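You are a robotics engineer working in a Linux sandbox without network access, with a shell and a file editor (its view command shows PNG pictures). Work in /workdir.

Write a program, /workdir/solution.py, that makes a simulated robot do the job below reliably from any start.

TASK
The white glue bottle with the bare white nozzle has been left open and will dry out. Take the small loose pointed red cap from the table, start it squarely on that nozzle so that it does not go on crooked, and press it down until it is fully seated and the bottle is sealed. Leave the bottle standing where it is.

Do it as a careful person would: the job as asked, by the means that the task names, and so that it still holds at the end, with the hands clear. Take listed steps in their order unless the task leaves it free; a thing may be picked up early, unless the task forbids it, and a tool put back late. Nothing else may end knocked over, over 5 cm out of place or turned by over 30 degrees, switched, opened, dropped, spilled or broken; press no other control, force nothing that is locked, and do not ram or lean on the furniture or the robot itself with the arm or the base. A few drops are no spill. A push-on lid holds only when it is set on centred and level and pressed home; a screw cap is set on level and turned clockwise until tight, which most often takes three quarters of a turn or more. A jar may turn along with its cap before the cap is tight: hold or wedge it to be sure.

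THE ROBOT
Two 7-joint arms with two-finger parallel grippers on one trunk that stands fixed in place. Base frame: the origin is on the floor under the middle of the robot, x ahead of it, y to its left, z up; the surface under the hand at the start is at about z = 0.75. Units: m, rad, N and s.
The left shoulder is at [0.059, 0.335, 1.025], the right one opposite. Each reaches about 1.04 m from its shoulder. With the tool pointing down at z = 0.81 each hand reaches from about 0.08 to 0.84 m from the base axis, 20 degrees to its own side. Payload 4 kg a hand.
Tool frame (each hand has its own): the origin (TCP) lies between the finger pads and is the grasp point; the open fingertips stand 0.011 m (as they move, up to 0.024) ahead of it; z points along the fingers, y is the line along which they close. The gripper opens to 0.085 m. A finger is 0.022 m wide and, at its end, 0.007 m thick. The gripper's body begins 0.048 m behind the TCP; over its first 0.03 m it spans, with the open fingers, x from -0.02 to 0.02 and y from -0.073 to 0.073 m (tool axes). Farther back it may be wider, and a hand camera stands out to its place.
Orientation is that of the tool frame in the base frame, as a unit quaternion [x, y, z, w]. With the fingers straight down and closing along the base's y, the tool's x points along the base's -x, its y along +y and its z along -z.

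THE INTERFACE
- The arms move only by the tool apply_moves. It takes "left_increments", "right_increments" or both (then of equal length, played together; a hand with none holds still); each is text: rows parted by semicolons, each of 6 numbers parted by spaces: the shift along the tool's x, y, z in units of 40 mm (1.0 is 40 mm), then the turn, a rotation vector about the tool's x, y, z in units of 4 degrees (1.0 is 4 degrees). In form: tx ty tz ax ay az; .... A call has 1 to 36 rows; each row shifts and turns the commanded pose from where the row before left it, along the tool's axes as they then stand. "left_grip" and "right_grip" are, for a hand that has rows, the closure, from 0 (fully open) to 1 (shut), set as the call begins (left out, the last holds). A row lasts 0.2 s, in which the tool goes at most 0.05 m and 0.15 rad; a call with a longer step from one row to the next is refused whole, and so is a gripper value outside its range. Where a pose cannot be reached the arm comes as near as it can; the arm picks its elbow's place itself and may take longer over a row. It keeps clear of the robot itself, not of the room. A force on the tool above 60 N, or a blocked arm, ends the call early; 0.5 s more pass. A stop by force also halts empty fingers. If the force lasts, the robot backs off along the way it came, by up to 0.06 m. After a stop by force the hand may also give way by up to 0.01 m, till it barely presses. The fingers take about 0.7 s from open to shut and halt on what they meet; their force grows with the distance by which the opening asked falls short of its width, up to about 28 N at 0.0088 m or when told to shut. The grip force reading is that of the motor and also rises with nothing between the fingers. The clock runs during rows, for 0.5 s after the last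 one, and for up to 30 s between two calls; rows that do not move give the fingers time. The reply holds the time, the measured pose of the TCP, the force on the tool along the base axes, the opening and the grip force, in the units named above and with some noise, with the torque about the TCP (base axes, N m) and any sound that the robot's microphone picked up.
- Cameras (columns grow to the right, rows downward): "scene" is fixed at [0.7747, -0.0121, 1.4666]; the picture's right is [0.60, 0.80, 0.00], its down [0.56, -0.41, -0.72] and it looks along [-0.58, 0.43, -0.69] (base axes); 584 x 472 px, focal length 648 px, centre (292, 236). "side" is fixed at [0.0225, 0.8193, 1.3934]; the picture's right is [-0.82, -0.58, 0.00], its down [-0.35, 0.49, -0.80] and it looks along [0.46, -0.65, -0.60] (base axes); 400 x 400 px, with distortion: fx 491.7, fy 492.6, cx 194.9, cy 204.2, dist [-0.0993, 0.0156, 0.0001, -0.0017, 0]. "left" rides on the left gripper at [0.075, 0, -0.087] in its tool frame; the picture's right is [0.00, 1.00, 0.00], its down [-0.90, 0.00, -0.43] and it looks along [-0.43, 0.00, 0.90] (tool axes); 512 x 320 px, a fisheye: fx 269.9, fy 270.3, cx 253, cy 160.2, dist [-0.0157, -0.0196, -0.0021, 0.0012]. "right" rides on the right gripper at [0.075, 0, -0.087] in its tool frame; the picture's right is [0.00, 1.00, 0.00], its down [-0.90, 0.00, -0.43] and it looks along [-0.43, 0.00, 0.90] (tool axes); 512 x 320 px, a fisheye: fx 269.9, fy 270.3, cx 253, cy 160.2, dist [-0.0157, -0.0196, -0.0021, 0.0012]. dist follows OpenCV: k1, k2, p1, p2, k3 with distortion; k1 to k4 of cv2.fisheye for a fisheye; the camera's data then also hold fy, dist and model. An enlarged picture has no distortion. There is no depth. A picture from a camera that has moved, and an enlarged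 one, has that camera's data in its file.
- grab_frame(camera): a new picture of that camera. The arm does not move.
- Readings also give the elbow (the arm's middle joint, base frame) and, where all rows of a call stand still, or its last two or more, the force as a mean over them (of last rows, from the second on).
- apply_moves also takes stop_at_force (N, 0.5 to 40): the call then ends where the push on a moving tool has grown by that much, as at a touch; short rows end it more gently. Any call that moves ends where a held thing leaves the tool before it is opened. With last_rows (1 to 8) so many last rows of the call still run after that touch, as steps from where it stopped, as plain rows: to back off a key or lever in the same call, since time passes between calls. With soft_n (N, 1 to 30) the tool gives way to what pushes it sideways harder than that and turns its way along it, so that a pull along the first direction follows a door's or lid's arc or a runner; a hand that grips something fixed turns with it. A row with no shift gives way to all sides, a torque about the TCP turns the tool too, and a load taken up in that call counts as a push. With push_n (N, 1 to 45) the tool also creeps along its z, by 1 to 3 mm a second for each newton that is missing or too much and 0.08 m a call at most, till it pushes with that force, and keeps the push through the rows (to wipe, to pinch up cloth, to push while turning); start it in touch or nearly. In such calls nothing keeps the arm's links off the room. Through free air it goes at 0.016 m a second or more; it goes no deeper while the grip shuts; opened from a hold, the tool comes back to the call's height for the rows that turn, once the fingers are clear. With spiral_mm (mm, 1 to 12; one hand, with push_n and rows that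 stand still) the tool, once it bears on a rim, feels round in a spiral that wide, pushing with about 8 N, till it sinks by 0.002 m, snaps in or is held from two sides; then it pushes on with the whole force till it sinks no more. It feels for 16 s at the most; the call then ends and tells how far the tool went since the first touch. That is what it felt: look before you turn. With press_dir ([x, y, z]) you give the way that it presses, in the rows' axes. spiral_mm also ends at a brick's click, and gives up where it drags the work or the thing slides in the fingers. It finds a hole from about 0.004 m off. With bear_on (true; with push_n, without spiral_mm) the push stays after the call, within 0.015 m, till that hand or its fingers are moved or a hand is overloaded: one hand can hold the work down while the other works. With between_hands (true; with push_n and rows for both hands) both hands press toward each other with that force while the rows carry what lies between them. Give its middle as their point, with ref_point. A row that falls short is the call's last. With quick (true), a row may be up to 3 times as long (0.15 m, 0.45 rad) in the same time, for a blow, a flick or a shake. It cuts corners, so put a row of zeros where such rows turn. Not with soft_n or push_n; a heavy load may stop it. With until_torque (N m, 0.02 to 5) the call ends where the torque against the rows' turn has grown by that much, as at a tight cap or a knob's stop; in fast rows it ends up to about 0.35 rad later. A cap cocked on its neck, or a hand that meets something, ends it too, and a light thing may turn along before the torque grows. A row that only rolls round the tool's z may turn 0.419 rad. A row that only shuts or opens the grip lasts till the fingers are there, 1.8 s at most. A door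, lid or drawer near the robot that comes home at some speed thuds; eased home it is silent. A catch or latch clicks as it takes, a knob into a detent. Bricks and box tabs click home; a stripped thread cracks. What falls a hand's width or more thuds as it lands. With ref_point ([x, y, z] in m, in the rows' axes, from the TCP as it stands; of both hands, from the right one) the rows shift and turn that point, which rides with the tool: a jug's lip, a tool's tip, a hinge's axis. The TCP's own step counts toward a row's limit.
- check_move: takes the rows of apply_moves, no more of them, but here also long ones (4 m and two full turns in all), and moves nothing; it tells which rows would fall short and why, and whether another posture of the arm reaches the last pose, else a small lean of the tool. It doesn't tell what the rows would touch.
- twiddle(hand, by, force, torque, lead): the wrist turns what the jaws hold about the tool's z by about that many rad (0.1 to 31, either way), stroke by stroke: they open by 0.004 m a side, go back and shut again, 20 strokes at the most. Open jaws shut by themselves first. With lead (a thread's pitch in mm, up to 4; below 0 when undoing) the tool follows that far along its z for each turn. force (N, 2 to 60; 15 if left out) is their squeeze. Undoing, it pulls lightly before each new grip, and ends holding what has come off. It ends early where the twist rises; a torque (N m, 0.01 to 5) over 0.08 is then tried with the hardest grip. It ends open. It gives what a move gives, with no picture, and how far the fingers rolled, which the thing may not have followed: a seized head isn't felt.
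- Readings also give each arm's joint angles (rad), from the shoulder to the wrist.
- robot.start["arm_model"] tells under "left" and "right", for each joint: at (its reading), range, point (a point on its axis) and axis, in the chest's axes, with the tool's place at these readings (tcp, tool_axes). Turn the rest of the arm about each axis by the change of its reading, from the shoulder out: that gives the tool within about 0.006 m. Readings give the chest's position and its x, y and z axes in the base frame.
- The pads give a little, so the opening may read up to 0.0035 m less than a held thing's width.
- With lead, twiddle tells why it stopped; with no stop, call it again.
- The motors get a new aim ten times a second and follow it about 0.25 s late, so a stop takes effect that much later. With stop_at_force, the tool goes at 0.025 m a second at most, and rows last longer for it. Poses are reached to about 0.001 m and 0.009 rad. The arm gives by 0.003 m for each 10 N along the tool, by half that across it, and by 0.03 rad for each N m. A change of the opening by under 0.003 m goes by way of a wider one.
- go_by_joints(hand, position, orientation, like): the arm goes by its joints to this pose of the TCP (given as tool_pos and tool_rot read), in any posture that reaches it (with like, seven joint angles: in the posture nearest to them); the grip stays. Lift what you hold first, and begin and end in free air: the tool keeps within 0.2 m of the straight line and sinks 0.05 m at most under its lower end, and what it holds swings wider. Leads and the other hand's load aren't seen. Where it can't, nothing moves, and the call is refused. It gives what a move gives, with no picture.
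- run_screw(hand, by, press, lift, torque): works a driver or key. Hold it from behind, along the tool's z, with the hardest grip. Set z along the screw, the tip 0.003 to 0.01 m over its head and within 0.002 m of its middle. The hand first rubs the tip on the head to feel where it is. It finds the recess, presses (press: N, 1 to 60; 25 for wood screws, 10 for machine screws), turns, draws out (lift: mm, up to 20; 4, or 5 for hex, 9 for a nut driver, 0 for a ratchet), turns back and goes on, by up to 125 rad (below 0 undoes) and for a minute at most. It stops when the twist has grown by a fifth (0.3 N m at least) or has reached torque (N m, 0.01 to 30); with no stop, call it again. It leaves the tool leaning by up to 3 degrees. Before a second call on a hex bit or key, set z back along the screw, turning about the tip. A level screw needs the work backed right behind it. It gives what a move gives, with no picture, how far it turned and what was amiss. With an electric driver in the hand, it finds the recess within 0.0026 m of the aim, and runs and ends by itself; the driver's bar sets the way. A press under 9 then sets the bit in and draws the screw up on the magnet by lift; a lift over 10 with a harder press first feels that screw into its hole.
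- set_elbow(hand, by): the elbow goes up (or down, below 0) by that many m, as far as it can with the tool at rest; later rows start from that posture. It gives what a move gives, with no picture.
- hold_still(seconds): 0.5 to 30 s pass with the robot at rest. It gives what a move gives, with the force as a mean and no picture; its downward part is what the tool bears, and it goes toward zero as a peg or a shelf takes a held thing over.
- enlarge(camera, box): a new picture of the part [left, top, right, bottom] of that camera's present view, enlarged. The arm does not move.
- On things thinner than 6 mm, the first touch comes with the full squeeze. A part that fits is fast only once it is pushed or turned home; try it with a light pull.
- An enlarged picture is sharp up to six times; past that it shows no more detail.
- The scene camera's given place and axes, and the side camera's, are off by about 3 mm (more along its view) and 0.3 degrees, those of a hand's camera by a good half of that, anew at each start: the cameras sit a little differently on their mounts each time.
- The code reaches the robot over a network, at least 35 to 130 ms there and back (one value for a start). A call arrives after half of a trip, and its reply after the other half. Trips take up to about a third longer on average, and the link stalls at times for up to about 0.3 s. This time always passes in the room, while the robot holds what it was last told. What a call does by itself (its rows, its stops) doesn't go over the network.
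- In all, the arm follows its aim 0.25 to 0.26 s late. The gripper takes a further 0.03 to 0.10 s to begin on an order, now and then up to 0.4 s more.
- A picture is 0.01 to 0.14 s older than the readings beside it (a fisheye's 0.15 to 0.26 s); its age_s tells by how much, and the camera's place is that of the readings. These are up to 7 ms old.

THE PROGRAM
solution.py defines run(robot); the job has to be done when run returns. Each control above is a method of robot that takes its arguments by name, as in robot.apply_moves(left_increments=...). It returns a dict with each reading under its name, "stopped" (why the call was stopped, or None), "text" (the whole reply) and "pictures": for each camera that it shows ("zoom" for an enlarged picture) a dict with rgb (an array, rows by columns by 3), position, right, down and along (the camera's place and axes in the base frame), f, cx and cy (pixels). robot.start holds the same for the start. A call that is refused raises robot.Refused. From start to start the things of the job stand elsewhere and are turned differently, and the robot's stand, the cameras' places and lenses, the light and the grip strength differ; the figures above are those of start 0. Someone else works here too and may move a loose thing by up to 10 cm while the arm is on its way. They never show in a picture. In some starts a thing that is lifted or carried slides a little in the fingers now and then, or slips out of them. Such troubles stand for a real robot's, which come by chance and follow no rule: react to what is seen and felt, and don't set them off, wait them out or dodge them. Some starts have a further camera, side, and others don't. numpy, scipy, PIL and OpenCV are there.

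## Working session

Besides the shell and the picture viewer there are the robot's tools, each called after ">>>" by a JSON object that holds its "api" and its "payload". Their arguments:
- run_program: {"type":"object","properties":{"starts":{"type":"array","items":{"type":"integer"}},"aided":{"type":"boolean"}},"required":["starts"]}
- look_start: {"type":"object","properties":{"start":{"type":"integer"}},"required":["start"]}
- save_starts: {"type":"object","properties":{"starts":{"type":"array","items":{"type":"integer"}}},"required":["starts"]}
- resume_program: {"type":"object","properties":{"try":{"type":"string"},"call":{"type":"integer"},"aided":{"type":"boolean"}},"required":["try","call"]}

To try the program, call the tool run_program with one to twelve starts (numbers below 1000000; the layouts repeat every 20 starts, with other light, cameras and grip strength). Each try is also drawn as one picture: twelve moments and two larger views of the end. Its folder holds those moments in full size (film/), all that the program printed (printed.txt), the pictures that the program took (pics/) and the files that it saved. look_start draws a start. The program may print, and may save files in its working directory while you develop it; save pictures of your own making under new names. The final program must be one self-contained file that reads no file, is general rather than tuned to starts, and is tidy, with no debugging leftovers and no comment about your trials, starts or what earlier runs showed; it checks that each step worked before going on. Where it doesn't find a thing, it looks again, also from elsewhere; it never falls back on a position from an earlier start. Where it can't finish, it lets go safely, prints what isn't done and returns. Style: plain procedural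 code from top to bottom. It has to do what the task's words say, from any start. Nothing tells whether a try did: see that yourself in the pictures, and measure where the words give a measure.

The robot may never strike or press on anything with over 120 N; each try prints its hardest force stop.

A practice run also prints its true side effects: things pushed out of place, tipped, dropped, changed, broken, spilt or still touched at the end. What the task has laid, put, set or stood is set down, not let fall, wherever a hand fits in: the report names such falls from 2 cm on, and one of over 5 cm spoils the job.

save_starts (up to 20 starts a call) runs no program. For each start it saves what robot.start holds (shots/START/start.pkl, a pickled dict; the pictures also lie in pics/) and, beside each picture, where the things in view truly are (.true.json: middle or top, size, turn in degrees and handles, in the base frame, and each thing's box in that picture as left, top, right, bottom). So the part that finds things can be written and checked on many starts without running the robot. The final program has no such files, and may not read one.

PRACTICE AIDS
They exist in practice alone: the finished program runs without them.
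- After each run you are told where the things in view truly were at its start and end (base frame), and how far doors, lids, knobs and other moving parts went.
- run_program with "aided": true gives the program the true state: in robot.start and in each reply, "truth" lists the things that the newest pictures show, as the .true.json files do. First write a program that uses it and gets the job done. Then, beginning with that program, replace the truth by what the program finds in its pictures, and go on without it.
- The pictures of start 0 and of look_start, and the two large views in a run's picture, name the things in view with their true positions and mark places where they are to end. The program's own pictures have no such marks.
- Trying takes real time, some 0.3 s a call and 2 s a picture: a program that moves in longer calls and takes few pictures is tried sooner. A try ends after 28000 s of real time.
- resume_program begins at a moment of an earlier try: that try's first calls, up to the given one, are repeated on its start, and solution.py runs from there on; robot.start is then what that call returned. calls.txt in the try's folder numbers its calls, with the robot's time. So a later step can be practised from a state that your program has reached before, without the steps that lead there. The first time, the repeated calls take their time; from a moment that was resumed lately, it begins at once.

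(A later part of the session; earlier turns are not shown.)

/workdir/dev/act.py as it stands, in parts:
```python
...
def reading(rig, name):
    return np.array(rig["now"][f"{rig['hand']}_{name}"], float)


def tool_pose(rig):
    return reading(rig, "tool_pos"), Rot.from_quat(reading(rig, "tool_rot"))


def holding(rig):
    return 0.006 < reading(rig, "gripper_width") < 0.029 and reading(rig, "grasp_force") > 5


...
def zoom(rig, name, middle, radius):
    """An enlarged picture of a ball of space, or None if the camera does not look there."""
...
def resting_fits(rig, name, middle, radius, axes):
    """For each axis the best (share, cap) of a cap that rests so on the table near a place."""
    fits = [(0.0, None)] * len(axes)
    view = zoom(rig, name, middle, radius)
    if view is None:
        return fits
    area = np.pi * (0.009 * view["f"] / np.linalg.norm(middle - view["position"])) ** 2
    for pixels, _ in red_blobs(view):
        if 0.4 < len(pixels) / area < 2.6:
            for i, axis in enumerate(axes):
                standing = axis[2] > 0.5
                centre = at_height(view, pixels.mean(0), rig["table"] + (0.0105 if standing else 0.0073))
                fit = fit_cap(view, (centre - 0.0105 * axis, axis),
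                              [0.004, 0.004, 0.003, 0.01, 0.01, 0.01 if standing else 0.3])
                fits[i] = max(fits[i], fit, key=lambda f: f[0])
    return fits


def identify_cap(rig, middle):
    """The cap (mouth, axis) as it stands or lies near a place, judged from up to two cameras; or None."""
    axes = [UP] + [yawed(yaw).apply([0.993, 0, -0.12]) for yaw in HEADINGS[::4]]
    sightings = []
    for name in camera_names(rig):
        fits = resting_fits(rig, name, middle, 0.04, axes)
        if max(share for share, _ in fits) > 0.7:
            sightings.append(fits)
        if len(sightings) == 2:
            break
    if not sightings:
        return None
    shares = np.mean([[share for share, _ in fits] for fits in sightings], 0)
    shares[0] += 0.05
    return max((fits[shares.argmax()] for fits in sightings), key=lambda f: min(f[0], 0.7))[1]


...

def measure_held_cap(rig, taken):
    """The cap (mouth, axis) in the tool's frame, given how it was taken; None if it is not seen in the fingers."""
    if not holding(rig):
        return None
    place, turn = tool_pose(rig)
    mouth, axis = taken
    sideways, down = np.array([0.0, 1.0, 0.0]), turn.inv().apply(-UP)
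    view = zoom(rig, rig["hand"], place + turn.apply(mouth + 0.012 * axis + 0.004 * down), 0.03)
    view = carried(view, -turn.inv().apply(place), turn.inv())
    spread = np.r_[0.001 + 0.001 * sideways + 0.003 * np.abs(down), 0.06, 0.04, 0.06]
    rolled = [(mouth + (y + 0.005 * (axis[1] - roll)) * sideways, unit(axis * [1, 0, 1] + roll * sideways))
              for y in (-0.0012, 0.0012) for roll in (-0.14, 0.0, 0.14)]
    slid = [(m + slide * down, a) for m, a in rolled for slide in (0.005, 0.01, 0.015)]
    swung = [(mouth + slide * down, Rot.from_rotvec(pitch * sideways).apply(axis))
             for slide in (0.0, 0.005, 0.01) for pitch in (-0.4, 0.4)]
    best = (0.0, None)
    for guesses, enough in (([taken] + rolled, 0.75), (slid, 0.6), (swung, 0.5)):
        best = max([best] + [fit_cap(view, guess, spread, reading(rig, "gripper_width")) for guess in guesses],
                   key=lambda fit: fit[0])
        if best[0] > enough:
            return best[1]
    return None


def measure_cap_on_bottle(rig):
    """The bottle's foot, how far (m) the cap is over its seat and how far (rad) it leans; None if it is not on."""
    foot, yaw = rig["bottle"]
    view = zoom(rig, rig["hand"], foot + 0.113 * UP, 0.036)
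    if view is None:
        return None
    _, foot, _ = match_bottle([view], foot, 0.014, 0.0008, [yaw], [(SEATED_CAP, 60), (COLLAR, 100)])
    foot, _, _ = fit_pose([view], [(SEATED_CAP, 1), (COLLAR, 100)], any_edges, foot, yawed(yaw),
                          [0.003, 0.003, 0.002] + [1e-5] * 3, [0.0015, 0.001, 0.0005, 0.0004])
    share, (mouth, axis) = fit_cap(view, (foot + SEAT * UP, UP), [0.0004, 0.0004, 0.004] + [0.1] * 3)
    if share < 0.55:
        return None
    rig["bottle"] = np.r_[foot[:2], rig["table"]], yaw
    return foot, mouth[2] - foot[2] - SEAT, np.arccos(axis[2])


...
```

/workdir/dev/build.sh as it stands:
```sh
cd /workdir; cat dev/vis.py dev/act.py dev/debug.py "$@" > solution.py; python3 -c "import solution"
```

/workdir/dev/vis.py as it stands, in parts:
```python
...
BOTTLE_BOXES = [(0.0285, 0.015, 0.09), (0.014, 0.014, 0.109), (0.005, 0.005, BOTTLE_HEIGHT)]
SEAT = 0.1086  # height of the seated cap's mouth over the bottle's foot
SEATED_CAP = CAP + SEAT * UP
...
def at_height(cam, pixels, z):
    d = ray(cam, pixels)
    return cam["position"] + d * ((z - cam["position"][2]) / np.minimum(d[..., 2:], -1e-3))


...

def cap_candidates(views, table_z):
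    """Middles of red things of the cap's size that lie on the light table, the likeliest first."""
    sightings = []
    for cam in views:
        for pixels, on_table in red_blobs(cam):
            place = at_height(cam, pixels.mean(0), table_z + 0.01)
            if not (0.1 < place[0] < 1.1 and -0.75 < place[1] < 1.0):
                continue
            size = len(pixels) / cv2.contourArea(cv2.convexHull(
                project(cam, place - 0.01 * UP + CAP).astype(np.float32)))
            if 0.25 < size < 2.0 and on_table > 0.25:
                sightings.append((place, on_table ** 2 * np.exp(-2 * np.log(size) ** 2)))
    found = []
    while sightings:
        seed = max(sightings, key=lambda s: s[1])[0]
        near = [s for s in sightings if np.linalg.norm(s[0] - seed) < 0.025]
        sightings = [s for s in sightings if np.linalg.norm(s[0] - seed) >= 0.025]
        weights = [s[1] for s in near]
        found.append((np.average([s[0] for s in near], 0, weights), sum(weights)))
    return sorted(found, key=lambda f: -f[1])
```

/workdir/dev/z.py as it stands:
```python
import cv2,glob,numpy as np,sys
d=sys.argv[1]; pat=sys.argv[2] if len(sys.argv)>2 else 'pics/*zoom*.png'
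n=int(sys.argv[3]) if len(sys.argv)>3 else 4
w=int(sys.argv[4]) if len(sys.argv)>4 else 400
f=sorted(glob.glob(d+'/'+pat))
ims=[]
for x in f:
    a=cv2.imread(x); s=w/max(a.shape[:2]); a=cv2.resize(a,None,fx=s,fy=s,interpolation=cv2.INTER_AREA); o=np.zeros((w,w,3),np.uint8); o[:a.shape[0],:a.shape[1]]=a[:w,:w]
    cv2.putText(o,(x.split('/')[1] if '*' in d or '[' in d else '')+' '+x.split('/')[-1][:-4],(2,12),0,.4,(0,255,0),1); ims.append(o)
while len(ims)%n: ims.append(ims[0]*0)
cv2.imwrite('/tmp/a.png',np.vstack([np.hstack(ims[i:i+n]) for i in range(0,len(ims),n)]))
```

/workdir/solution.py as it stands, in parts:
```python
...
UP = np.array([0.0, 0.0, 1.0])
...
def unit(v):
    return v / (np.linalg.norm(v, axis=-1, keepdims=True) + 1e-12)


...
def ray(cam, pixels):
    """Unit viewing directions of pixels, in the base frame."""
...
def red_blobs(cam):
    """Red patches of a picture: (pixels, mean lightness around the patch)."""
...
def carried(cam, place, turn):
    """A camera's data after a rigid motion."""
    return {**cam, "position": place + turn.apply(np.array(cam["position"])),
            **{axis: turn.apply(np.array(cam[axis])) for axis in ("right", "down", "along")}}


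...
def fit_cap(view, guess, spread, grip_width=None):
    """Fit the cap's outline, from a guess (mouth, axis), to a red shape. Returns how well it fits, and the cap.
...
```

```bash
cd /workdir && cat > dev/theld2.py <<'E'
import sys,glob,pickle,os,time; sys.path.insert(0,'/workdir'); os.chdir('/tmp')
import numpy as np
from solution import *
from solution import _fp
import solution; solution.fit_pose=_fp
def new(view,taken,down,width,first=0.75,sp=0.004):
    mouth,axis=taken; sideways=np.array([0,1.,0])
    spread = np.r_[0.001 + 0.001 * sideways + 0.003 * np.abs(down), 0.06, 0.04, 0.06]
    rolled = [(mouth + (y + 0.005 * (axis[1] - roll)) * sideways, unit(axis * [1, 0, 1] + roll * sideways))
              for y in (-0.0012, 0.0012) for roll in (-0.14, 0.0, 0.14)]
    best=max((fit_cap(view,g,spread,width) for g in [taken]+rolled),key=lambda f:f[0])
    if best[0]>first: return best,0
    pixels=max((p for p,_ in red_blobs(view)),key=len)
    d=ray(view,pixels.mean(0)); d0=np.linalg.norm(mouth+0.0105*axis-view['position'])
    axes=[Rot.from_rotvec(p*sideways).apply(unit(axis*[1,0,1]+r*sideways)) for p,r in((0,-.14),(0,0),(0,.14),(-.4,0),(.4,0))]
    fits=[fit_cap(view,(view['position']+d*(d0+k)-0.0105*a,a),[sp,0.002,sp,0.06,0.04,0.06],width) for a in axes for k in (-0.008,0,0.008)]
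    return max([best]+fits,key=lambda f:f[0]),1
if __name__=='__main__':
  g=np.random.default_rng(0); E=[]
  for f in sorted(glob.glob('/workdir/runs/*/held*.pkl'))[::2]:
    d=pickle.load(open(f,'rb')); p,R=d['tool']
    if d['got'] is None: continue
    view=carried(d['view'],-R.inv().apply(p),R.inv()); down=R.inv().apply(-UP)
    a=g.uniform(0,6.28); off=g.uniform(.004,.014)*np.array([np.cos(a),0,np.sin(a)])
    t0=time.time(); (sh,(m,ax)),st=new(view,(d['taken'][0]+off,d['taken'][1]),down,d['width'])
    e=m-d['got'][0]; h=e-(e@down)*down
    print(f[14:-4],np.round(1000*off),'stage',st,'sh %.2f'%sh,'err',np.round(1000*e,1),'horiz %.1f'%(1000*np.linalg.norm(h)),'ang %.0f'%np.degrees(np.arccos(min(1,ax@d['got'][1]))),'%.1fs'%(time.time()-t0))
E
python3 dev/theld2.py
```

```text
017_start20/held008 [-4.  0. -5.] stage 0 sh 0.96 err [-0.2 -0.   0.3] horiz 0.3 ang 0 0.6s
017_start20/held024 [4. 0. 1.] stage 0 sh 0.90 err [-0.2  0.   0.2] horiz 0.2 ang 0 0.5s
017_start22/held008 [  5.   0. -12.] stage 1 sh 0.86 err [ 0.2  0.3 -0.6] horiz 0.4 ang 1 2.2s
017_start22/held017 [-9.  0. -7.] stage 1 sh 0.86 err [-0.1  0.   0.3] horiz 0.2 ang 0 1.7s
017_start24/held008 [-13.   0.  -4.] stage 1 sh 0.80 err [-0.  -0.1  0.1] horiz 0.1 ang 0 2.4s
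017_start24/held024 [ 2.  0. -4.] stage 0 sh 0.89 err [ 0.2  0.1 -0.3] horiz 0.3 ang 0 0.7s
017_start25/held008 [ 3.  0. -3.] stage 1 sh 0.82 err [-0.3 -0.4  0.2] horiz 0.5 ang 2 2.7s
017_start25/held024 [-1.  0. -6.] stage 0 sh 0.77 err [ 5.8 -0.4 -7.7] horiz 6.4 ang 9 0.8s
017_start25/held028 [ 6.  0. -7.] stage 1 sh 0.74 err [ 2.2  0.3 -3.1] horiz 2.7 ang 4 1.7s
017_start25/held032 [-3.  0.  8.] stage 1 sh 0.83 err [-0.8 -0.2 -3.9] horiz 4.0 ang 17 1.7s
017_start26/held009 [5. 0. 1.] stage 0 sh 0.86 err [ 0.1  0.  -0.2] horiz 0.2 ang 0 0.5s
017_start26/held018 [-5.  0. -9.] stage 1 sh 0.85 err [ 0.6 -0.1 -0.6] horiz 0.5 ang 1 1.7s
017_start26/held022 [-6.  0. -5.] stage 1 sh 0.86 err [ 0.9 -0.1 -1. ] horiz 0.8 ang 2 1.9s
017_start27/held016 [14.  0. -0.] stage 1 sh 0.89 err [ 0.2 -0.  -0.2] horiz 0.2 ang 0 1.9s
017_start27/held019 [ -4.   0. -10.] stage 1 sh 0.86 err [ 0. -0. -0.] horiz 0.0 ang 0 1.7s
017_start28/held016 [-3.  0. -7.] stage 1 sh 0.90 err [ 0.   0.1 -0.2] horiz 0.2 ang 1 1.6s
017_start28/held019 [7. 0. 8.] stage 1 sh 0.89 err [ 0.1  0.2 -0.1] horiz 0.2 ang 1 1.4s
019_start32/held008 [-7.  0. -1.] stage 1 sh 0.91 err [ 0.2 -0.  -0.3] horiz 0.2 ang 0 1.7s
019_start32/held017 [-13.   0.   1.] stage 1 sh 0.79 err [ 0.1  0.  -0.3] horiz 0.2 ang 0 2.0s
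019_start33/held008 [ 7.  0. -3.] stage 1 sh 0.92 err [ 0.2  0.2 -0.5] horiz 0.4 ang 1 1.8s
019_start33/held011 [-7.  0. -3.] stage 1 sh 0.92 err [ 0.   0.  -0.1] horiz 0.1 ang 0 1.5s
019_start34/held010 [-6.  0. -4.] stage 1 sh 0.90 err [ 0.6  0.1 -1.4] horiz 1.0 ang 2 1.7s
019_start35/held009 [-10.   0.   8.] stage 1 sh 0.76 err [-0.1  0.5  0. ] horiz 0.5 ang 2 1.6s
019_start35/held012 [ 1.  0. 10.] stage 1 sh 0.75 err [-0.   0.1  0. ] horiz 0.1 ang 0 1.6s
019_start36/held009 [11.  0.  6.] stage 1 sh 0.91 err [ 0.2  0.1 -0.6] horiz 0.5 ang 1 1.7s
019_start37/held008 [ 1.  0. -6.] stage 0 sh 0.93 err [ 0.2  0.  -0.5] horiz 0.3 ang 1 0.5s
019_start37/held011 [ 3.  0. -3.] stage 0 sh 0.90 err [ 0.2  0.1 -0.4] horiz 0.3 ang 1 0.5s
```

```bash
cd /workdir && python3 dev/z.py runs/017_start25 'fit0[23][34680].jpg' 4 330; grep "held_cap" runs/017_start25/log.txt | cut -c1-220
```

```text
58.4 measure_held_cap ([-0.0011, -0.0006, 0.0268],[-0.4706, 0.0212, -0.8821]) #8 sh 57 31 78 64 58 58 39 c [0.736, 0.0375, 0.7786] t2.2 w 0.0155 T [0.736, 0.04, 0.778] t9
166.7 measure_held_cap ([-0.0082, 0.0001, 0.0236],[0.9791, -0.0223, -0.202]) #23 sh 79 73 74 71 73 79 78 c [0.6828, 0.0476, 0.7677] t98.3 w 0.0156 T [0.684, 0.05, 0.768] t98
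174.9 measure_held_cap ([-0.0138, 0.0005, 0.0252],[0.9812, 0.0354, -0.19]) #24 sh 60 56 60 51 43 59 64 65 64 23 63 60 27 58 58 28 39 66 32 64 61 44 c [0.6732, -0.0149, 0.9104] t3.2 w 0.0156 T [0.671, -0.015, 0.916] t16
177.8 measure_held_cap ([-0.0118, -0.0001, 0.0233],[0.9788, 0.0645, -0.1945]) #26 sh 62 64 67 66 43 63 65 62 61 34 65 61 59 55 60 60 44 65 56 66 57 62 c [0.6726, -0.0191, 0.9046] t4.8 w 0.0156 T [0.672, -0.019, 0.908] t1
180.9 measure_held_cap ([-0.0097, -0.0003, 0.0208],[0.9825, 0.1273, -0.1356]) #28 sh 63 67 64 65 45 63 69 48 31 21 67 64 26 62 67 18 42 65 29 66 64 64 c [0.6727, -0.0189, 0.9046] t5.1 w 0.0156 T [0.673, -0.019, 0.906] t1
184.4 measure_held_cap ([-0.0097, -0.0001, 0.0229],[0.9821, 0.1374, -0.1286]) #30 sh 59 62 63 59 44 49 69 41 22 21 64 22 23 62 64 18 66 63 23 63 63 23 c [0.6762, -0.0205, 0.9025] t0.6 w 0.0156 T [0.675, -0.019, 0.904] t1
187.9 measure_held_cap ([-0.0097, 0.0003, 0.0224],[0.9846, 0.1338, -0.1128]) #32 sh 63 41 65 63 34 53 73 45 22 19 69 20 24 65 66 23 68 65 22 69 66 33 c [0.6736, -0.0193, 0.9028] t1.3 w 0.0156 T [0.672, -0.018, 0.904] t10
192.6 measure_held_cap ([-0.0099, 0.0003, 0.0225],[0.9837, 0.1341, -0.1201]) #34 sh 63 49 64 61 45 53 72 39 20 23 66 19 23 61 59 20 67 67 26 64 63 46 c [0.6754, -0.0213, 0.8991] t0.9 w 0.0156 T [0.674, -0.02, 0.901] t10
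```

View /tmp/a.png

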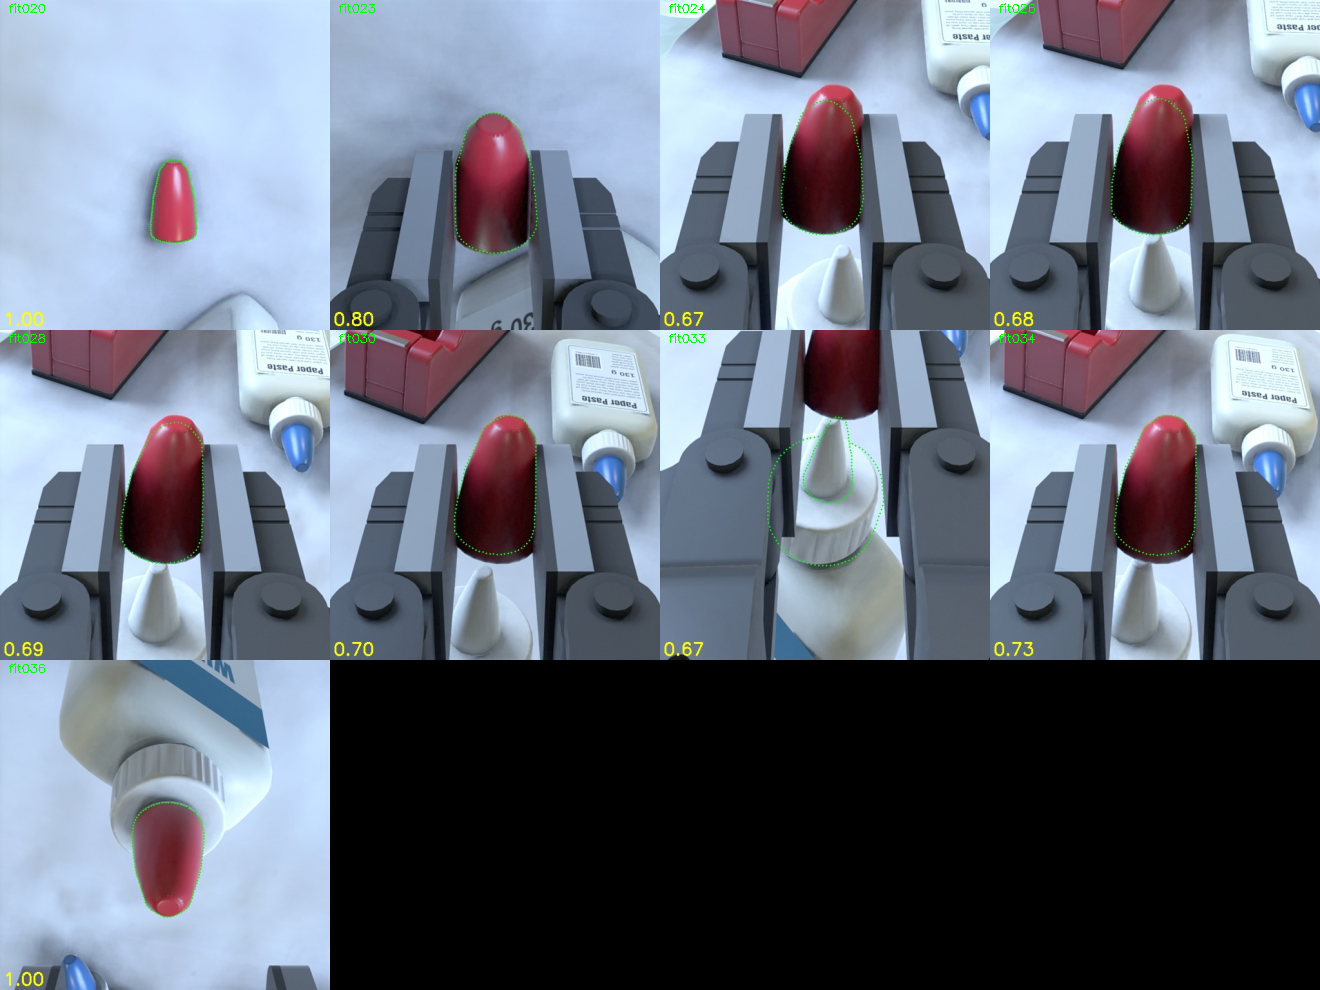

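```bash
cd /workdir && cat > dev/theld3.py <<'E'
import sys,glob,pickle,os,time; sys.path.insert(0,'/workdir'); os.chdir('/tmp')
import numpy as np
from solution import *
from solution import _fp
import solution; solution.fit_pose=_fp
from multiprocessing import Pool
def new(view,taken,width,sp,pp,pit,dep):
    mouth,axis=taken; sideways=np.array([0,1.,0])
    c=mouth+0.0105*axis; d0=np.linalg.norm(c-view['position'])
    area=np.pi*(0.009*view['f']/d0)**2
    cs=[c]+[view['position']+ray(view,p.mean(0))*(d0+k) for p,_ in red_blobs(view) if .4<len(p)/area<2.6 for k in dep]
    axes=[Rot.from_rotvec(p*sideways).apply(unit(axis*[1,0,1]+r*sideways)) for r in(-.14,0,.14) for p in pit]
    fits=[fit_cap(view,(c-0.0105*a,a),[sp,0.002,sp,0.06,pp,0.06],width) for a in axes for c in cs]
    return max(fits,key=lambda f:f[0])
CF=[(.004,.04,(0,),(0,)),(.004,.1,(0,),(0,)),(.004,.2,(0,),(0,)),(.002,.1,(0,),(0,)),(.004,.1,(-.25,0,.25),(0,))]
def one(f):
    d=pickle.load(open(f,'rb')); p,R=d['tool']
    if d['got'] is None: return
    view=carried(d['view'],-R.inv().apply(p),R.inv()); t=np.array(d['truth']['centre'])
    out=[]
    for r in [(0,d['got'])]+[new(view,d['taken'],d['width'],*c) for c in CF]:
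        sh,(m,a)=r; e=R.inv().apply(p+R.apply(m+.0125*a)-t)
        out.append([sh,np.degrees(np.arccos(R.apply(a)[2]))-d['truth']['tilt'],*(1000*e)])
    return f[14:-4],d['truth']['tilt'],np.array(out)
if __name__=='__main__':
    res=[r for r in Pool(2).map(one,sorted(glob.glob('/workdir/runs/*/held*.pkl'))) if r]
    for n,t,o in res: print(n[4:],'t%d'%t,' | '.join('%.0f %+.0f (%.0f %.0f)'%(100*r[0],r[1],r[2],r[4]) for r in o))
    A=np.array([r[2] for r in res]); print('share',A[:,:,0].mean(0),'tilt rms',np.sqrt((A[:,:,1]**2).mean(0)),'\nmean',A[:,:,2:].mean(0).round(1).tolist(),'\nstd',A[:,:,2:].std(0).round(1).tolist())
E
OMP_NUM_THREADS=1 python3 dev/theld3.py
```

```text
start20/held008 t3 0 +1 (-1 -1) | 96 +1 (-1 -1) | 98 +1 (-1 -1) | 98 +1 (-1 -1) | 97 +1 (-1 -1) | 98 +1 (-1 -1)
start20/held023 t97 0 +1 (0 -1) | 84 +1 (0 -1) | 84 -0 (1 -2) | 84 -0 (1 -2) | 83 +2 (-0 -1) | 84 -0 (1 -2)
start20/held024 t1 0 +1 (-0 0) | 92 +1 (-0 0) | 83 +1 (-0 -0) | 86 +6 (2 -3) | 82 +1 (-0 -0) | 91 +1 (-1 1)
start20/held026 t1 0 +3 (1 -1) | 78 +3 (1 -1) | 81 +5 (2 -2) | 82 +6 (2 -2) | 81 +5 (2 -2) | 81 +5 (2 -2)
start22/held008 t3 0 -2 (-2 3) | 86 -2 (-2 3) | 86 -0 (-1 2) | 86 +0 (-1 2) | 85 -1 (-2 3) | 86 -0 (-1 2)
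start22/held016 t7 0 +0 (-1 4) | 84 -1 (-0 3) | 82 +5 (-3 6) | 85 +5 (-3 7) | 83 +4 (-3 6) | 82 +6 (-3 7)
start22/held017 t2 0 -0 (0 2) | 85 -1 (-0 2) | 86 -0 (0 1) | 87 +0 (1 1) | 87 +0 (0 2) | 86 +2 (1 0)
start22/held019 t2 0 -1 (-1 4) | 87 -1 (-1 4) | 87 -1 (-1 4) | 87 -1 (-1 4) | 89 -1 (-1 4) | 87 -1 (-1 4)
start24/held008 t2 0 +1 (1 0) | 72 +1 (1 0) | 73 +2 (2 -0) | 73 +3 (0 2) | 74 +1 (1 0) | 75 +6 (-0 3)
start24/held023 t98 0 -1 (-1 3) | 82 -1 (-1 3) | 83 -0 (-1 3) | 84 -1 (-1 3) | 83 -1 (-1 3) | 83 -0 (-1 3)
start24/held024 t2 0 +0 (-1 2) | 88 -0 (-1 2) | 89 +2 (-0 1) | 88 +2 (-0 1) | 89 +1 (-0 1) | 89 +2 (-0 1)
start24/held026 t2 0 -0 (-0 2) | 90 -0 (-0 2) | 89 +2 (0 1) | 89 +2 (0 1) | 89 +2 (0 1) | 91 +4 (1 1)
start25/held008 t9 0 -7 (-2 1) | 86 -5 (-2 1) | 87 -2 (-2 0) | 86 -1 (-2 -0) | 87 -2 (-2 -0) | 87 -2 (-2 0)
start25/held023 t98 0 +0 (-2 1) | 80 +0 (-2 1) | 81 +1 (-2 1) | 83 +1 (-2 1) | 82 +1 (-2 1) | 81 +1 (-2 1)
start25/held024 t16 0 -13 (-5 3) | 78 -4 (1 -3) | 84 +1 (-1 -1) | 78 +3 (-1 -0) | 79 +1 (-1 -1) | 89 -1 (-0 -1)
start25/held026 t16 0 -11 (-3 1) | 78 -5 (1 -3) | 88 +1 (-0 -1) | 79 +3 (-1 -0) | 79 +1 (-1 -0) | 89 -2 (1 -2)
start25/held028 t14 0 -9 (-1 -0) | 83 -6 (1 -2) | 90 +1 (-1 0) | 90 +5 (-2 1) | 90 +2 (-1 1) | 91 +5 (-2 1)
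start25/held030 t10 0 -9 (-1 2) | 83 -7 (1 -3) | 89 +0 (-1 -0) | 91 +3 (-1 0) | 89 +1 (-1 -0) | 91 +4 (-2 0)
start25/held032 t10 0 -9 (-1 2) | 78 -6 (1 -2) | 89 +1 (-1 0) | 92 +4 (-1 1) | 89 +1 (-1 0) | 92 +4 (-1 1)
start25/held034 t10 0 -9 (-2 2) | 83 -6 (0 -2) | 89 +1 (-1 0) | 91 +4 (-2 1) | 89 +1 (-2 0) | 93 +4 (-2 1)
start26/held009 t4 0 -1 (-1 3) | 87 -2 (-1 3) | 84 -0 (-0 2) | 84 -0 (-0 2) | 87 -1 (-0 3) | 89 -2 (-1 3)
start26/held017 t97 0 +0 (1 1) | 78 +2 (0 2) | 79 +3 (-1 3) | 78 +3 (-1 3) | 78 +2 (-0 2) | 79 +3 (-1 3)
start26/held018 t10 0 -1 (0 -1) | 85 -2 (1 -2) | 83 -2 (0 -1) | 82 -2 (0 -1) | 82 +1 (-1 0) | 84 +3 (-1 2)
start26/held020 t2 0 -1 (0 -1) | 81 -1 (1 -2) | 80 -1 (0 -1) | 82 -1 (-0 -0) | 80 +1 (-0 0) | 83 -1 (1 -2)
start26/held022 t2 0 -1 (-0 -1) | 86 -0 (0 -2) | 85 -1 (-0 -1) | 86 -1 (-0 -1) | 86 -2 (-0 -0) | 85 -1 (-0 -1)
start27/held008 t4 0 +4 (-1 3) | 74 +4 (-1 3) | 78 +7 (-1 4) | 78 +11 (-2 5) | 76 +7 (-1 4) | 78 +7 (-1 4)
start27/held016 t97 0 +0 (-3 5) | 90 -0 (-2 5) | 89 -0 (-2 5) | 88 +0 (-3 5) | 87 +1 (-3 5) | 89 -0 (-2 5)
start27/held017 t2 0 +1 (-2 3) | 86 +2 (-2 3) | 85 +2 (-2 3) | 85 +2 (-2 3) | 85 +2 (-2 3) | 85 +2 (-2 3)
start27/held019 t2 0 +1 (-3 4) | 85 +1 (-3 4) | 85 +1 (-3 4) | 85 +2 (-3 4) | 85 +1 (-3 4) | 85 +1 (-3 4)
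start28/held008 t7 0 +0 (-1 -0) | 95 +0 (-1 -0) | 95 +0 (-1 -0) | 95 +0 (-1 -0) | 95 +0 (-1 -0) | 95 +0 (-1 -0)
start28/held016 t8 0 -6 (-3 2) | 78 -6 (-3 2) | 81 -4 (-3 1) | 83 +2 (-0 -2) | 76 +1 (-1 -1) | 81 -4 (-3 1)
start28/held017 t6 0 -3 (-3 1) | 79 -2 (-3 1) | 79 -0 (-2 0) | 79 +0 (-2 -0) | 80 -0 (-2 0) | 85 -2 (-3 1)
start28/held019 t6 0 -2 (-3 1) | 80 -2 (-3 1) | 79 -0 (-2 0) | 78 +0 (-2 0) | 79 -1 (-2 1) | 82 -2 (-3 2)
start30/held008 t7 0 +1 (1 -2) | 91 +1 (1 -2) | 91 +1 (1 -2) | 92 +1 (1 -2) | 92 +1 (1 -2) | 94 +1 (1 -2)
start32/held008 t4 0 +0 (-1 1) | 89 +0 (-1 1) | 91 +0 (-1 0) | 90 +2 (-2 2) | 91 +1 (-2 2) | 92 +2 (-2 2)
start32/held016 t2 0 -0 (-2 2) | 89 -0 (-2 2) | 86 -0 (-2 2) | 90 -0 (-2 2) | 87 -0 (-2 2) | 86 -0 (-2 2)
start32/held017 t1 0 +1 (-0 1) | 80 +1 (-0 0) | 79 +2 (1 -1) | 81 +2 (1 -1) | 80 +3 (1 -1) | 80 +4 (1 -2)
start32/held019 t1 0 +1 (-0 -0) | 80 +1 (0 -1) | 80 +2 (1 -1) | 80 +2 (1 -1) | 80 +3 (1 -2) | 80 +2 (1 -1)
start33/held008 t9 0 -1 (-3 3) | 95 -1 (-3 3) | 95 -1 (-2 3) | 95 -1 (-2 3) | 95 -1 (-3 3) | 95 -1 (-2 3)
start33/held009 t4 0 -3 (-3 3) | 90 -3 (-3 3) | 89 -2 (-3 3) | 89 -2 (-3 3) | 92 -3 (-3 3) | 91 -4 (-3 3)
start33/held011 t4 0 -3 (-2 3) | 91 -3 (-3 4) | 92 -3 (-2 3) | 93 -3 (-2 3) | 92 -3 (-2 3) | 92 -3 (-2 3)
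start34/held009 t6 0 +0 (-1 6) | 87 +0 (-1 6) | 89 +0 (-1 6) | 88 +0 (-1 6) | 88 +0 (-1 6) | 89 +0 (-1 6)
start34/held010 t4 0 -2 (-1 5) | 86 -2 (-1 5) | 86 -0 (-0 4) | 84 +0 (-0 4) | 85 -1 (-1 4) | 87 +1 (0 3)
start34/held012 t4 0 -2 (-1 5) | 87 -1 (-1 5) | 85 +0 (-1 4) | 87 +1 (-0 4) | 87 -0 (-1 4) | 86 +1 (-0 4)
start35/held009 t0 0 +3 (-1 3) | 77 +2 (-1 3) | 76 +2 (-1 4) | 76 +2 (-1 3) | 77 +2 (-1 3) | 76 +2 (-1 4)
start35/held010 t2 0 -0 (-1 3) | 81 -0 (-1 3) | 81 +0 (-1 3) | 78 +2 (-0 2) | 81 +0 (-1 3) | 83 -0 (-1 4)
start35/held012 t3 0 -1 (-1 3) | 73 +0 (-0 2) | 69 +0 (0 2) | 74 +1 (0 1) | 72 +0 (-0 2) | 74 +1 (0 2)
start36/held008 t2 0 -0 (-3 3) | 82 -0 (-4 3) | 82 -0 (-4 3) | 82 +0 (-4 3) | 82 -0 (-4 3) | 83 +2 (-4 4)
start36/held009 t1 0 -0 (-4 3) | 80 -0 (-4 3) | 81 -0 (-4 3) | 81 -0 (-4 3) | 81 -0 (-4 3) | 84 +1 (-4 4)
start36/held011 t1 0 -0 (-2 3) | 81 -0 (-3 3) | 80 -0 (-3 3) | 81 -0 (-2 3) | 81 -0 (-3 3) | 84 +1 (-3 4)
start37/held008 t9 0 +0 (-1 -0) | 93 +0 (-1 -0) | 94 +1 (-1 1) | 88 +8 (-3 3) | 95 +1 (-1 1) | 94 +1 (-1 1)
start37/held009 t6 0 -3 (-0 -1) | 94 -3 (-0 -1) | 92 -2 (-0 -0) | 94 -1 (-1 0) | 91 -2 (-0 -0) | 94 -4 (0 -1)
start37/held011 t6 0 -3 (-0 -0) | 91 -3 (-0 -0) | 93 +0 (-1 1) | 95 +1 (-1 1) | 92 +0 (-1 1) | 95 +4 (-1 1)
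share [0.         0.84406675 0.85165639 0.8531081  0.84980595 0.86520741] tilt rms [3.89037664 2.67978096 1.89131989 2.94558827 1.80644014 2.81780621] 
mean [[-1.3, 0.3, 1.8], [-0.9, 0.3, 1.2], [-1.0, 0.3, 1.4], [-1.1, 0.3, 1.5], [-1.1, 0.3, 1.5], [-1.2, 0.3, 1.6]] 
std [[1.3, 1.0, 1.9], [1.4, 0.9, 2.3], [1.2, 0.9, 2.1], [1.3, 0.9, 2.2], [1.2, 0.9, 2.1], [1.4, 0.9, 2.2]]
```

```bash
cd /workdir && python3 - <<'E'
p='dev/act.py'; s=open(p).read()
a=s.index("def measure_held_cap("); b=s.index("def measure_cap_on_bottle(")
s=s[:a]+'''def measure_held_cap(rig, taken):
    """The cap (mouth, axis) in the tool's frame, given how it was taken; None if it is not seen in the fingers."""
    if not holding(rig):
        return None
    place, turn = tool_pose(rig)
    middle = taken[0] + CAP_MIDDLE * taken[1]
    view = zoom(rig, rig["hand"], place + turn.apply(middle), 0.033)
    view = carried(view, -turn.inv().apply(place), turn.inv())
    sights = [ray(view, pixel) for pixel in cap_sized_blobs(view, middle)]
    depth = np.linalg.norm(middle - view["position"])
    fits = []
    for slides, pitches, enough in (([0], [0], 0.75), ([-0.008, 0.008], [-0.35, 0, 0.35], 0.55)):
        middles = [middle] + [view["position"] + (depth + slide) * sight for sight in sights for slide in slides]
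        axes = [Rot.from_rotvec([0, pitch, 0]).apply(unit(taken[1] * [1, 0, 1] + [0, roll, 0]))
                for pitch in pitches for roll in (-0.14, 0, 0.14)]
        fits += [fit_cap(view, (centre - CAP_MIDDLE * axis, axis), [0.003, 0.002, 0.003, 0.06, 0.1, 0.06],
                         reading(rig, "gripper_width")) for centre in middles for axis in axes]
        share, cap = max(fits, key=lambda fit: fit[0])
        if share > enough:
            return cap
    return None


'''+s[b:]
a=s.index("    area = np.pi * (0.009 * view"); b=s.index("def identify_cap(")
s=s[:a]+'''    for pixel in cap_sized_blobs(view, middle):
        for i, axis in enumerate(axes):
            standing = axis[2] > 0.5
            centre = at_height(view, pixel, rig["table"] + (CAP_MIDDLE if standing else 0.0073))
            fit = fit_cap(view, (centre - CAP_MIDDLE * axis, axis),
                          [0.004, 0.004, 0.003, 0.01, 0.01, 0.01 if standing else 0.3])
            fits[i] = max(fits[i], fit, key=lambda f: f[0])
    return fits


'''+s[b:]
open(p,'w').write(s)
p='dev/vis.py'; s=open(p).read()
s=s.replace("SEAT = 0.1086","CAP_MIDDLE = 0.0105  # of its outline, from the mouth\nSEAT = 0.1086")
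s=s.replace('''def cap_candidates(''','''def cap_sized_blobs(cam, place):
    """Middles (pixels) of the red patches that are about as large as the cap would be at a place."""
    area = np.pi * (0.009 * cam["f"] / np.linalg.norm(place - cam["position"])) ** 2
    return [pixels.mean(0) for pixels, _ in red_blobs(cam) if 0.4 < len(pixels) / area < 2.6]


def cap_candidates(''')
open(p,'w').write(s)
E
bash dev/build.sh
cat > dev/theld4.py <<'E'
import sys,glob,pickle,os,time,json; sys.path.insert(0,'/workdir'); os.chdir('/tmp')
import numpy as np, cv2
src=open('/workdir/dev/vis.py').read()+open('/workdir/dev/act.py').read(); exec(src)
def meas(view,tool,taken,w):
    globals().update(holding=lambda r:True,tool_pose=lambda r:tool,zoom=lambda *a:view,reading=lambda r,n:w)
    return measure_held_cap({'hand':'x'},taken)
g=np.random.default_rng(1)
fs=sorted(glob.glob('/workdir/runs/*/held*.pkl'))
d=pickle.load(open(fs[0],'rb')); p,R=d['tool']; T=carried(d['view'],-R.inv().apply(p),R.inv())
calls=[l.split() for l in open('/workdir/runs/016_start24/calls.txt')]
for c in calls:
    if c[3]=='enlarge' and c[1] in('112.2','117.2','112.1','117.1','117.3','112.3'):
        for f in glob.glob('/workdir/runs/016_start24/pics/%03d*zoom.png'%int(c[0])): print(f)
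for f in sorted(glob.glob('/workdir/runs/016_start24/pics/*zoom.png')):
    j=json.load(open(f[:-4]+'.json'))
    if abs(j['position'][2]-0.97)<.03 and abs(j['position'][1]+.3)<.04:
        v={**T,'f':j['f'],'cx':j['cx'],'cy':j['cy'],'rgb':cv2.imread(f)[...,::-1].copy()}
        r=meas(v,(np.zeros(3),Rot.identity()),(np.array([-0.0087,-0.0001,0.0208]),np.array([0.9928,0.0065,0.1194])),0.015)
        print(f[-14:],None if r is None else (np.round(1000*(r[0]+.0125*r[1]),1),r[1].round(2)))
E_=[]
for f in fs[::2]:
    d=pickle.load(open(f,'rb')); p,R=d['tool']
    a=g.uniform(0,6.28); off=g.uniform(.004,.014)*np.array([np.cos(a),0,np.sin(a)])
    r0=meas(dict(d['view']),d['tool'],d['taken'],d['width']); r=meas(dict(d['view']),d['tool'],(d['taken'][0]+off,d['taken'][1]),d['width'])
    E_.append(np.nan if r is None or r0 is None else 1000*np.linalg.norm(R.apply(r[0]-r0[0])[:2]))
print(np.round(E_,1))
E
OMP_NUM_THREADS=1 python3 dev/theld4.py
```

```text
s/083_zoom.png (array([ 2.7, -3. ,  9.9]), array([ 0.98, -0.1 ,  0.18]))
s/084_zoom.png None
s/088_zoom.png (array([ 2.3, -3.1, 10.1]), array([ 0.94, -0.14,  0.31]))
s/089_zoom.png (array([ 1.7, -3.1, 10.8]), array([ 0.98, -0.13,  0.16]))
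s/093_zoom.png (array([ 2.1, -3.1, 10.3]), array([ 0.93, -0.14,  0.34]))
s/100_zoom.png (array([ 2.4, -3.1, 10. ]), array([ 0.94, -0.14,  0.31]))
s/101_zoom.png None
s/104_zoom.png (array([ 2.4, -3.2, 10. ]), array([ 0.97, -0.1 ,  0.2 ]))
s/105_zoom.png (array([ 1.9, -3.2, 10.5]), array([ 0.94, -0.15,  0.32]))
s/108_zoom.png (array([ 2.2, -3.1, 10.3]), array([ 0.93, -0.14,  0.34]))
s/115_zoom.png (array([ 2.3, -3.1, 10.1]), array([ 0.94, -0.14,  0.31]))
s/116_zoom.png None
s/122_zoom.png (array([ 2.3, -3.1, 10.1]), array([ 0.94, -0.14,  0.31]))
s/123_zoom.png (array([ 1.8, -3.1, 10.6]), array([ 0.93, -0.15,  0.32]))
s/126_zoom.png (array([ 2.1, -3.1, 10.4]), array([ 0.93, -0.14,  0.33]))
s/166_zoom.png (array([ 5.4, -1.8, 20.8]), array([1.  , 0.01, 0.08]))
s/167_zoom.png None
s/170_zoom.png (array([ 5.4, -1.8, 20.8]), array([1.  , 0.01, 0.08]))
s/171_zoom.png None
[1.7 0.5 1.5 1.2 1.7 0.2 0.4 0.4 0.  0.2 1.  0.8 0.5 0.  0.8 1.2 0.3 0.7
 0.5 0.6 0.1 0.  0.5 1.3 0.4 0.3 0.3]
```

```bash
cd /workdir && bash dev/build.sh && awk 'length>120{print FILENAME": "FNR}' dev/vis.py dev/act.py; grep -n "def measure_held_cap" -A6 dev/act.py | head -12; grep -c INJECT solution.py
```

```text
327:def measure_held_cap(rig, taken):
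328-    """The cap (mouth, axis) in the tool's frame, given how it was taken; None if it is not seen in the fingers."""
329-    if not holding(rig):
330-        return None
331-    place, turn = tool_pose(rig)
332-    middle = taken[0] + CAP_MIDDLE * taken[1]
333-    view = zoom(rig, rig["hand"], place + turn.apply(middle), 0.033)
0
```

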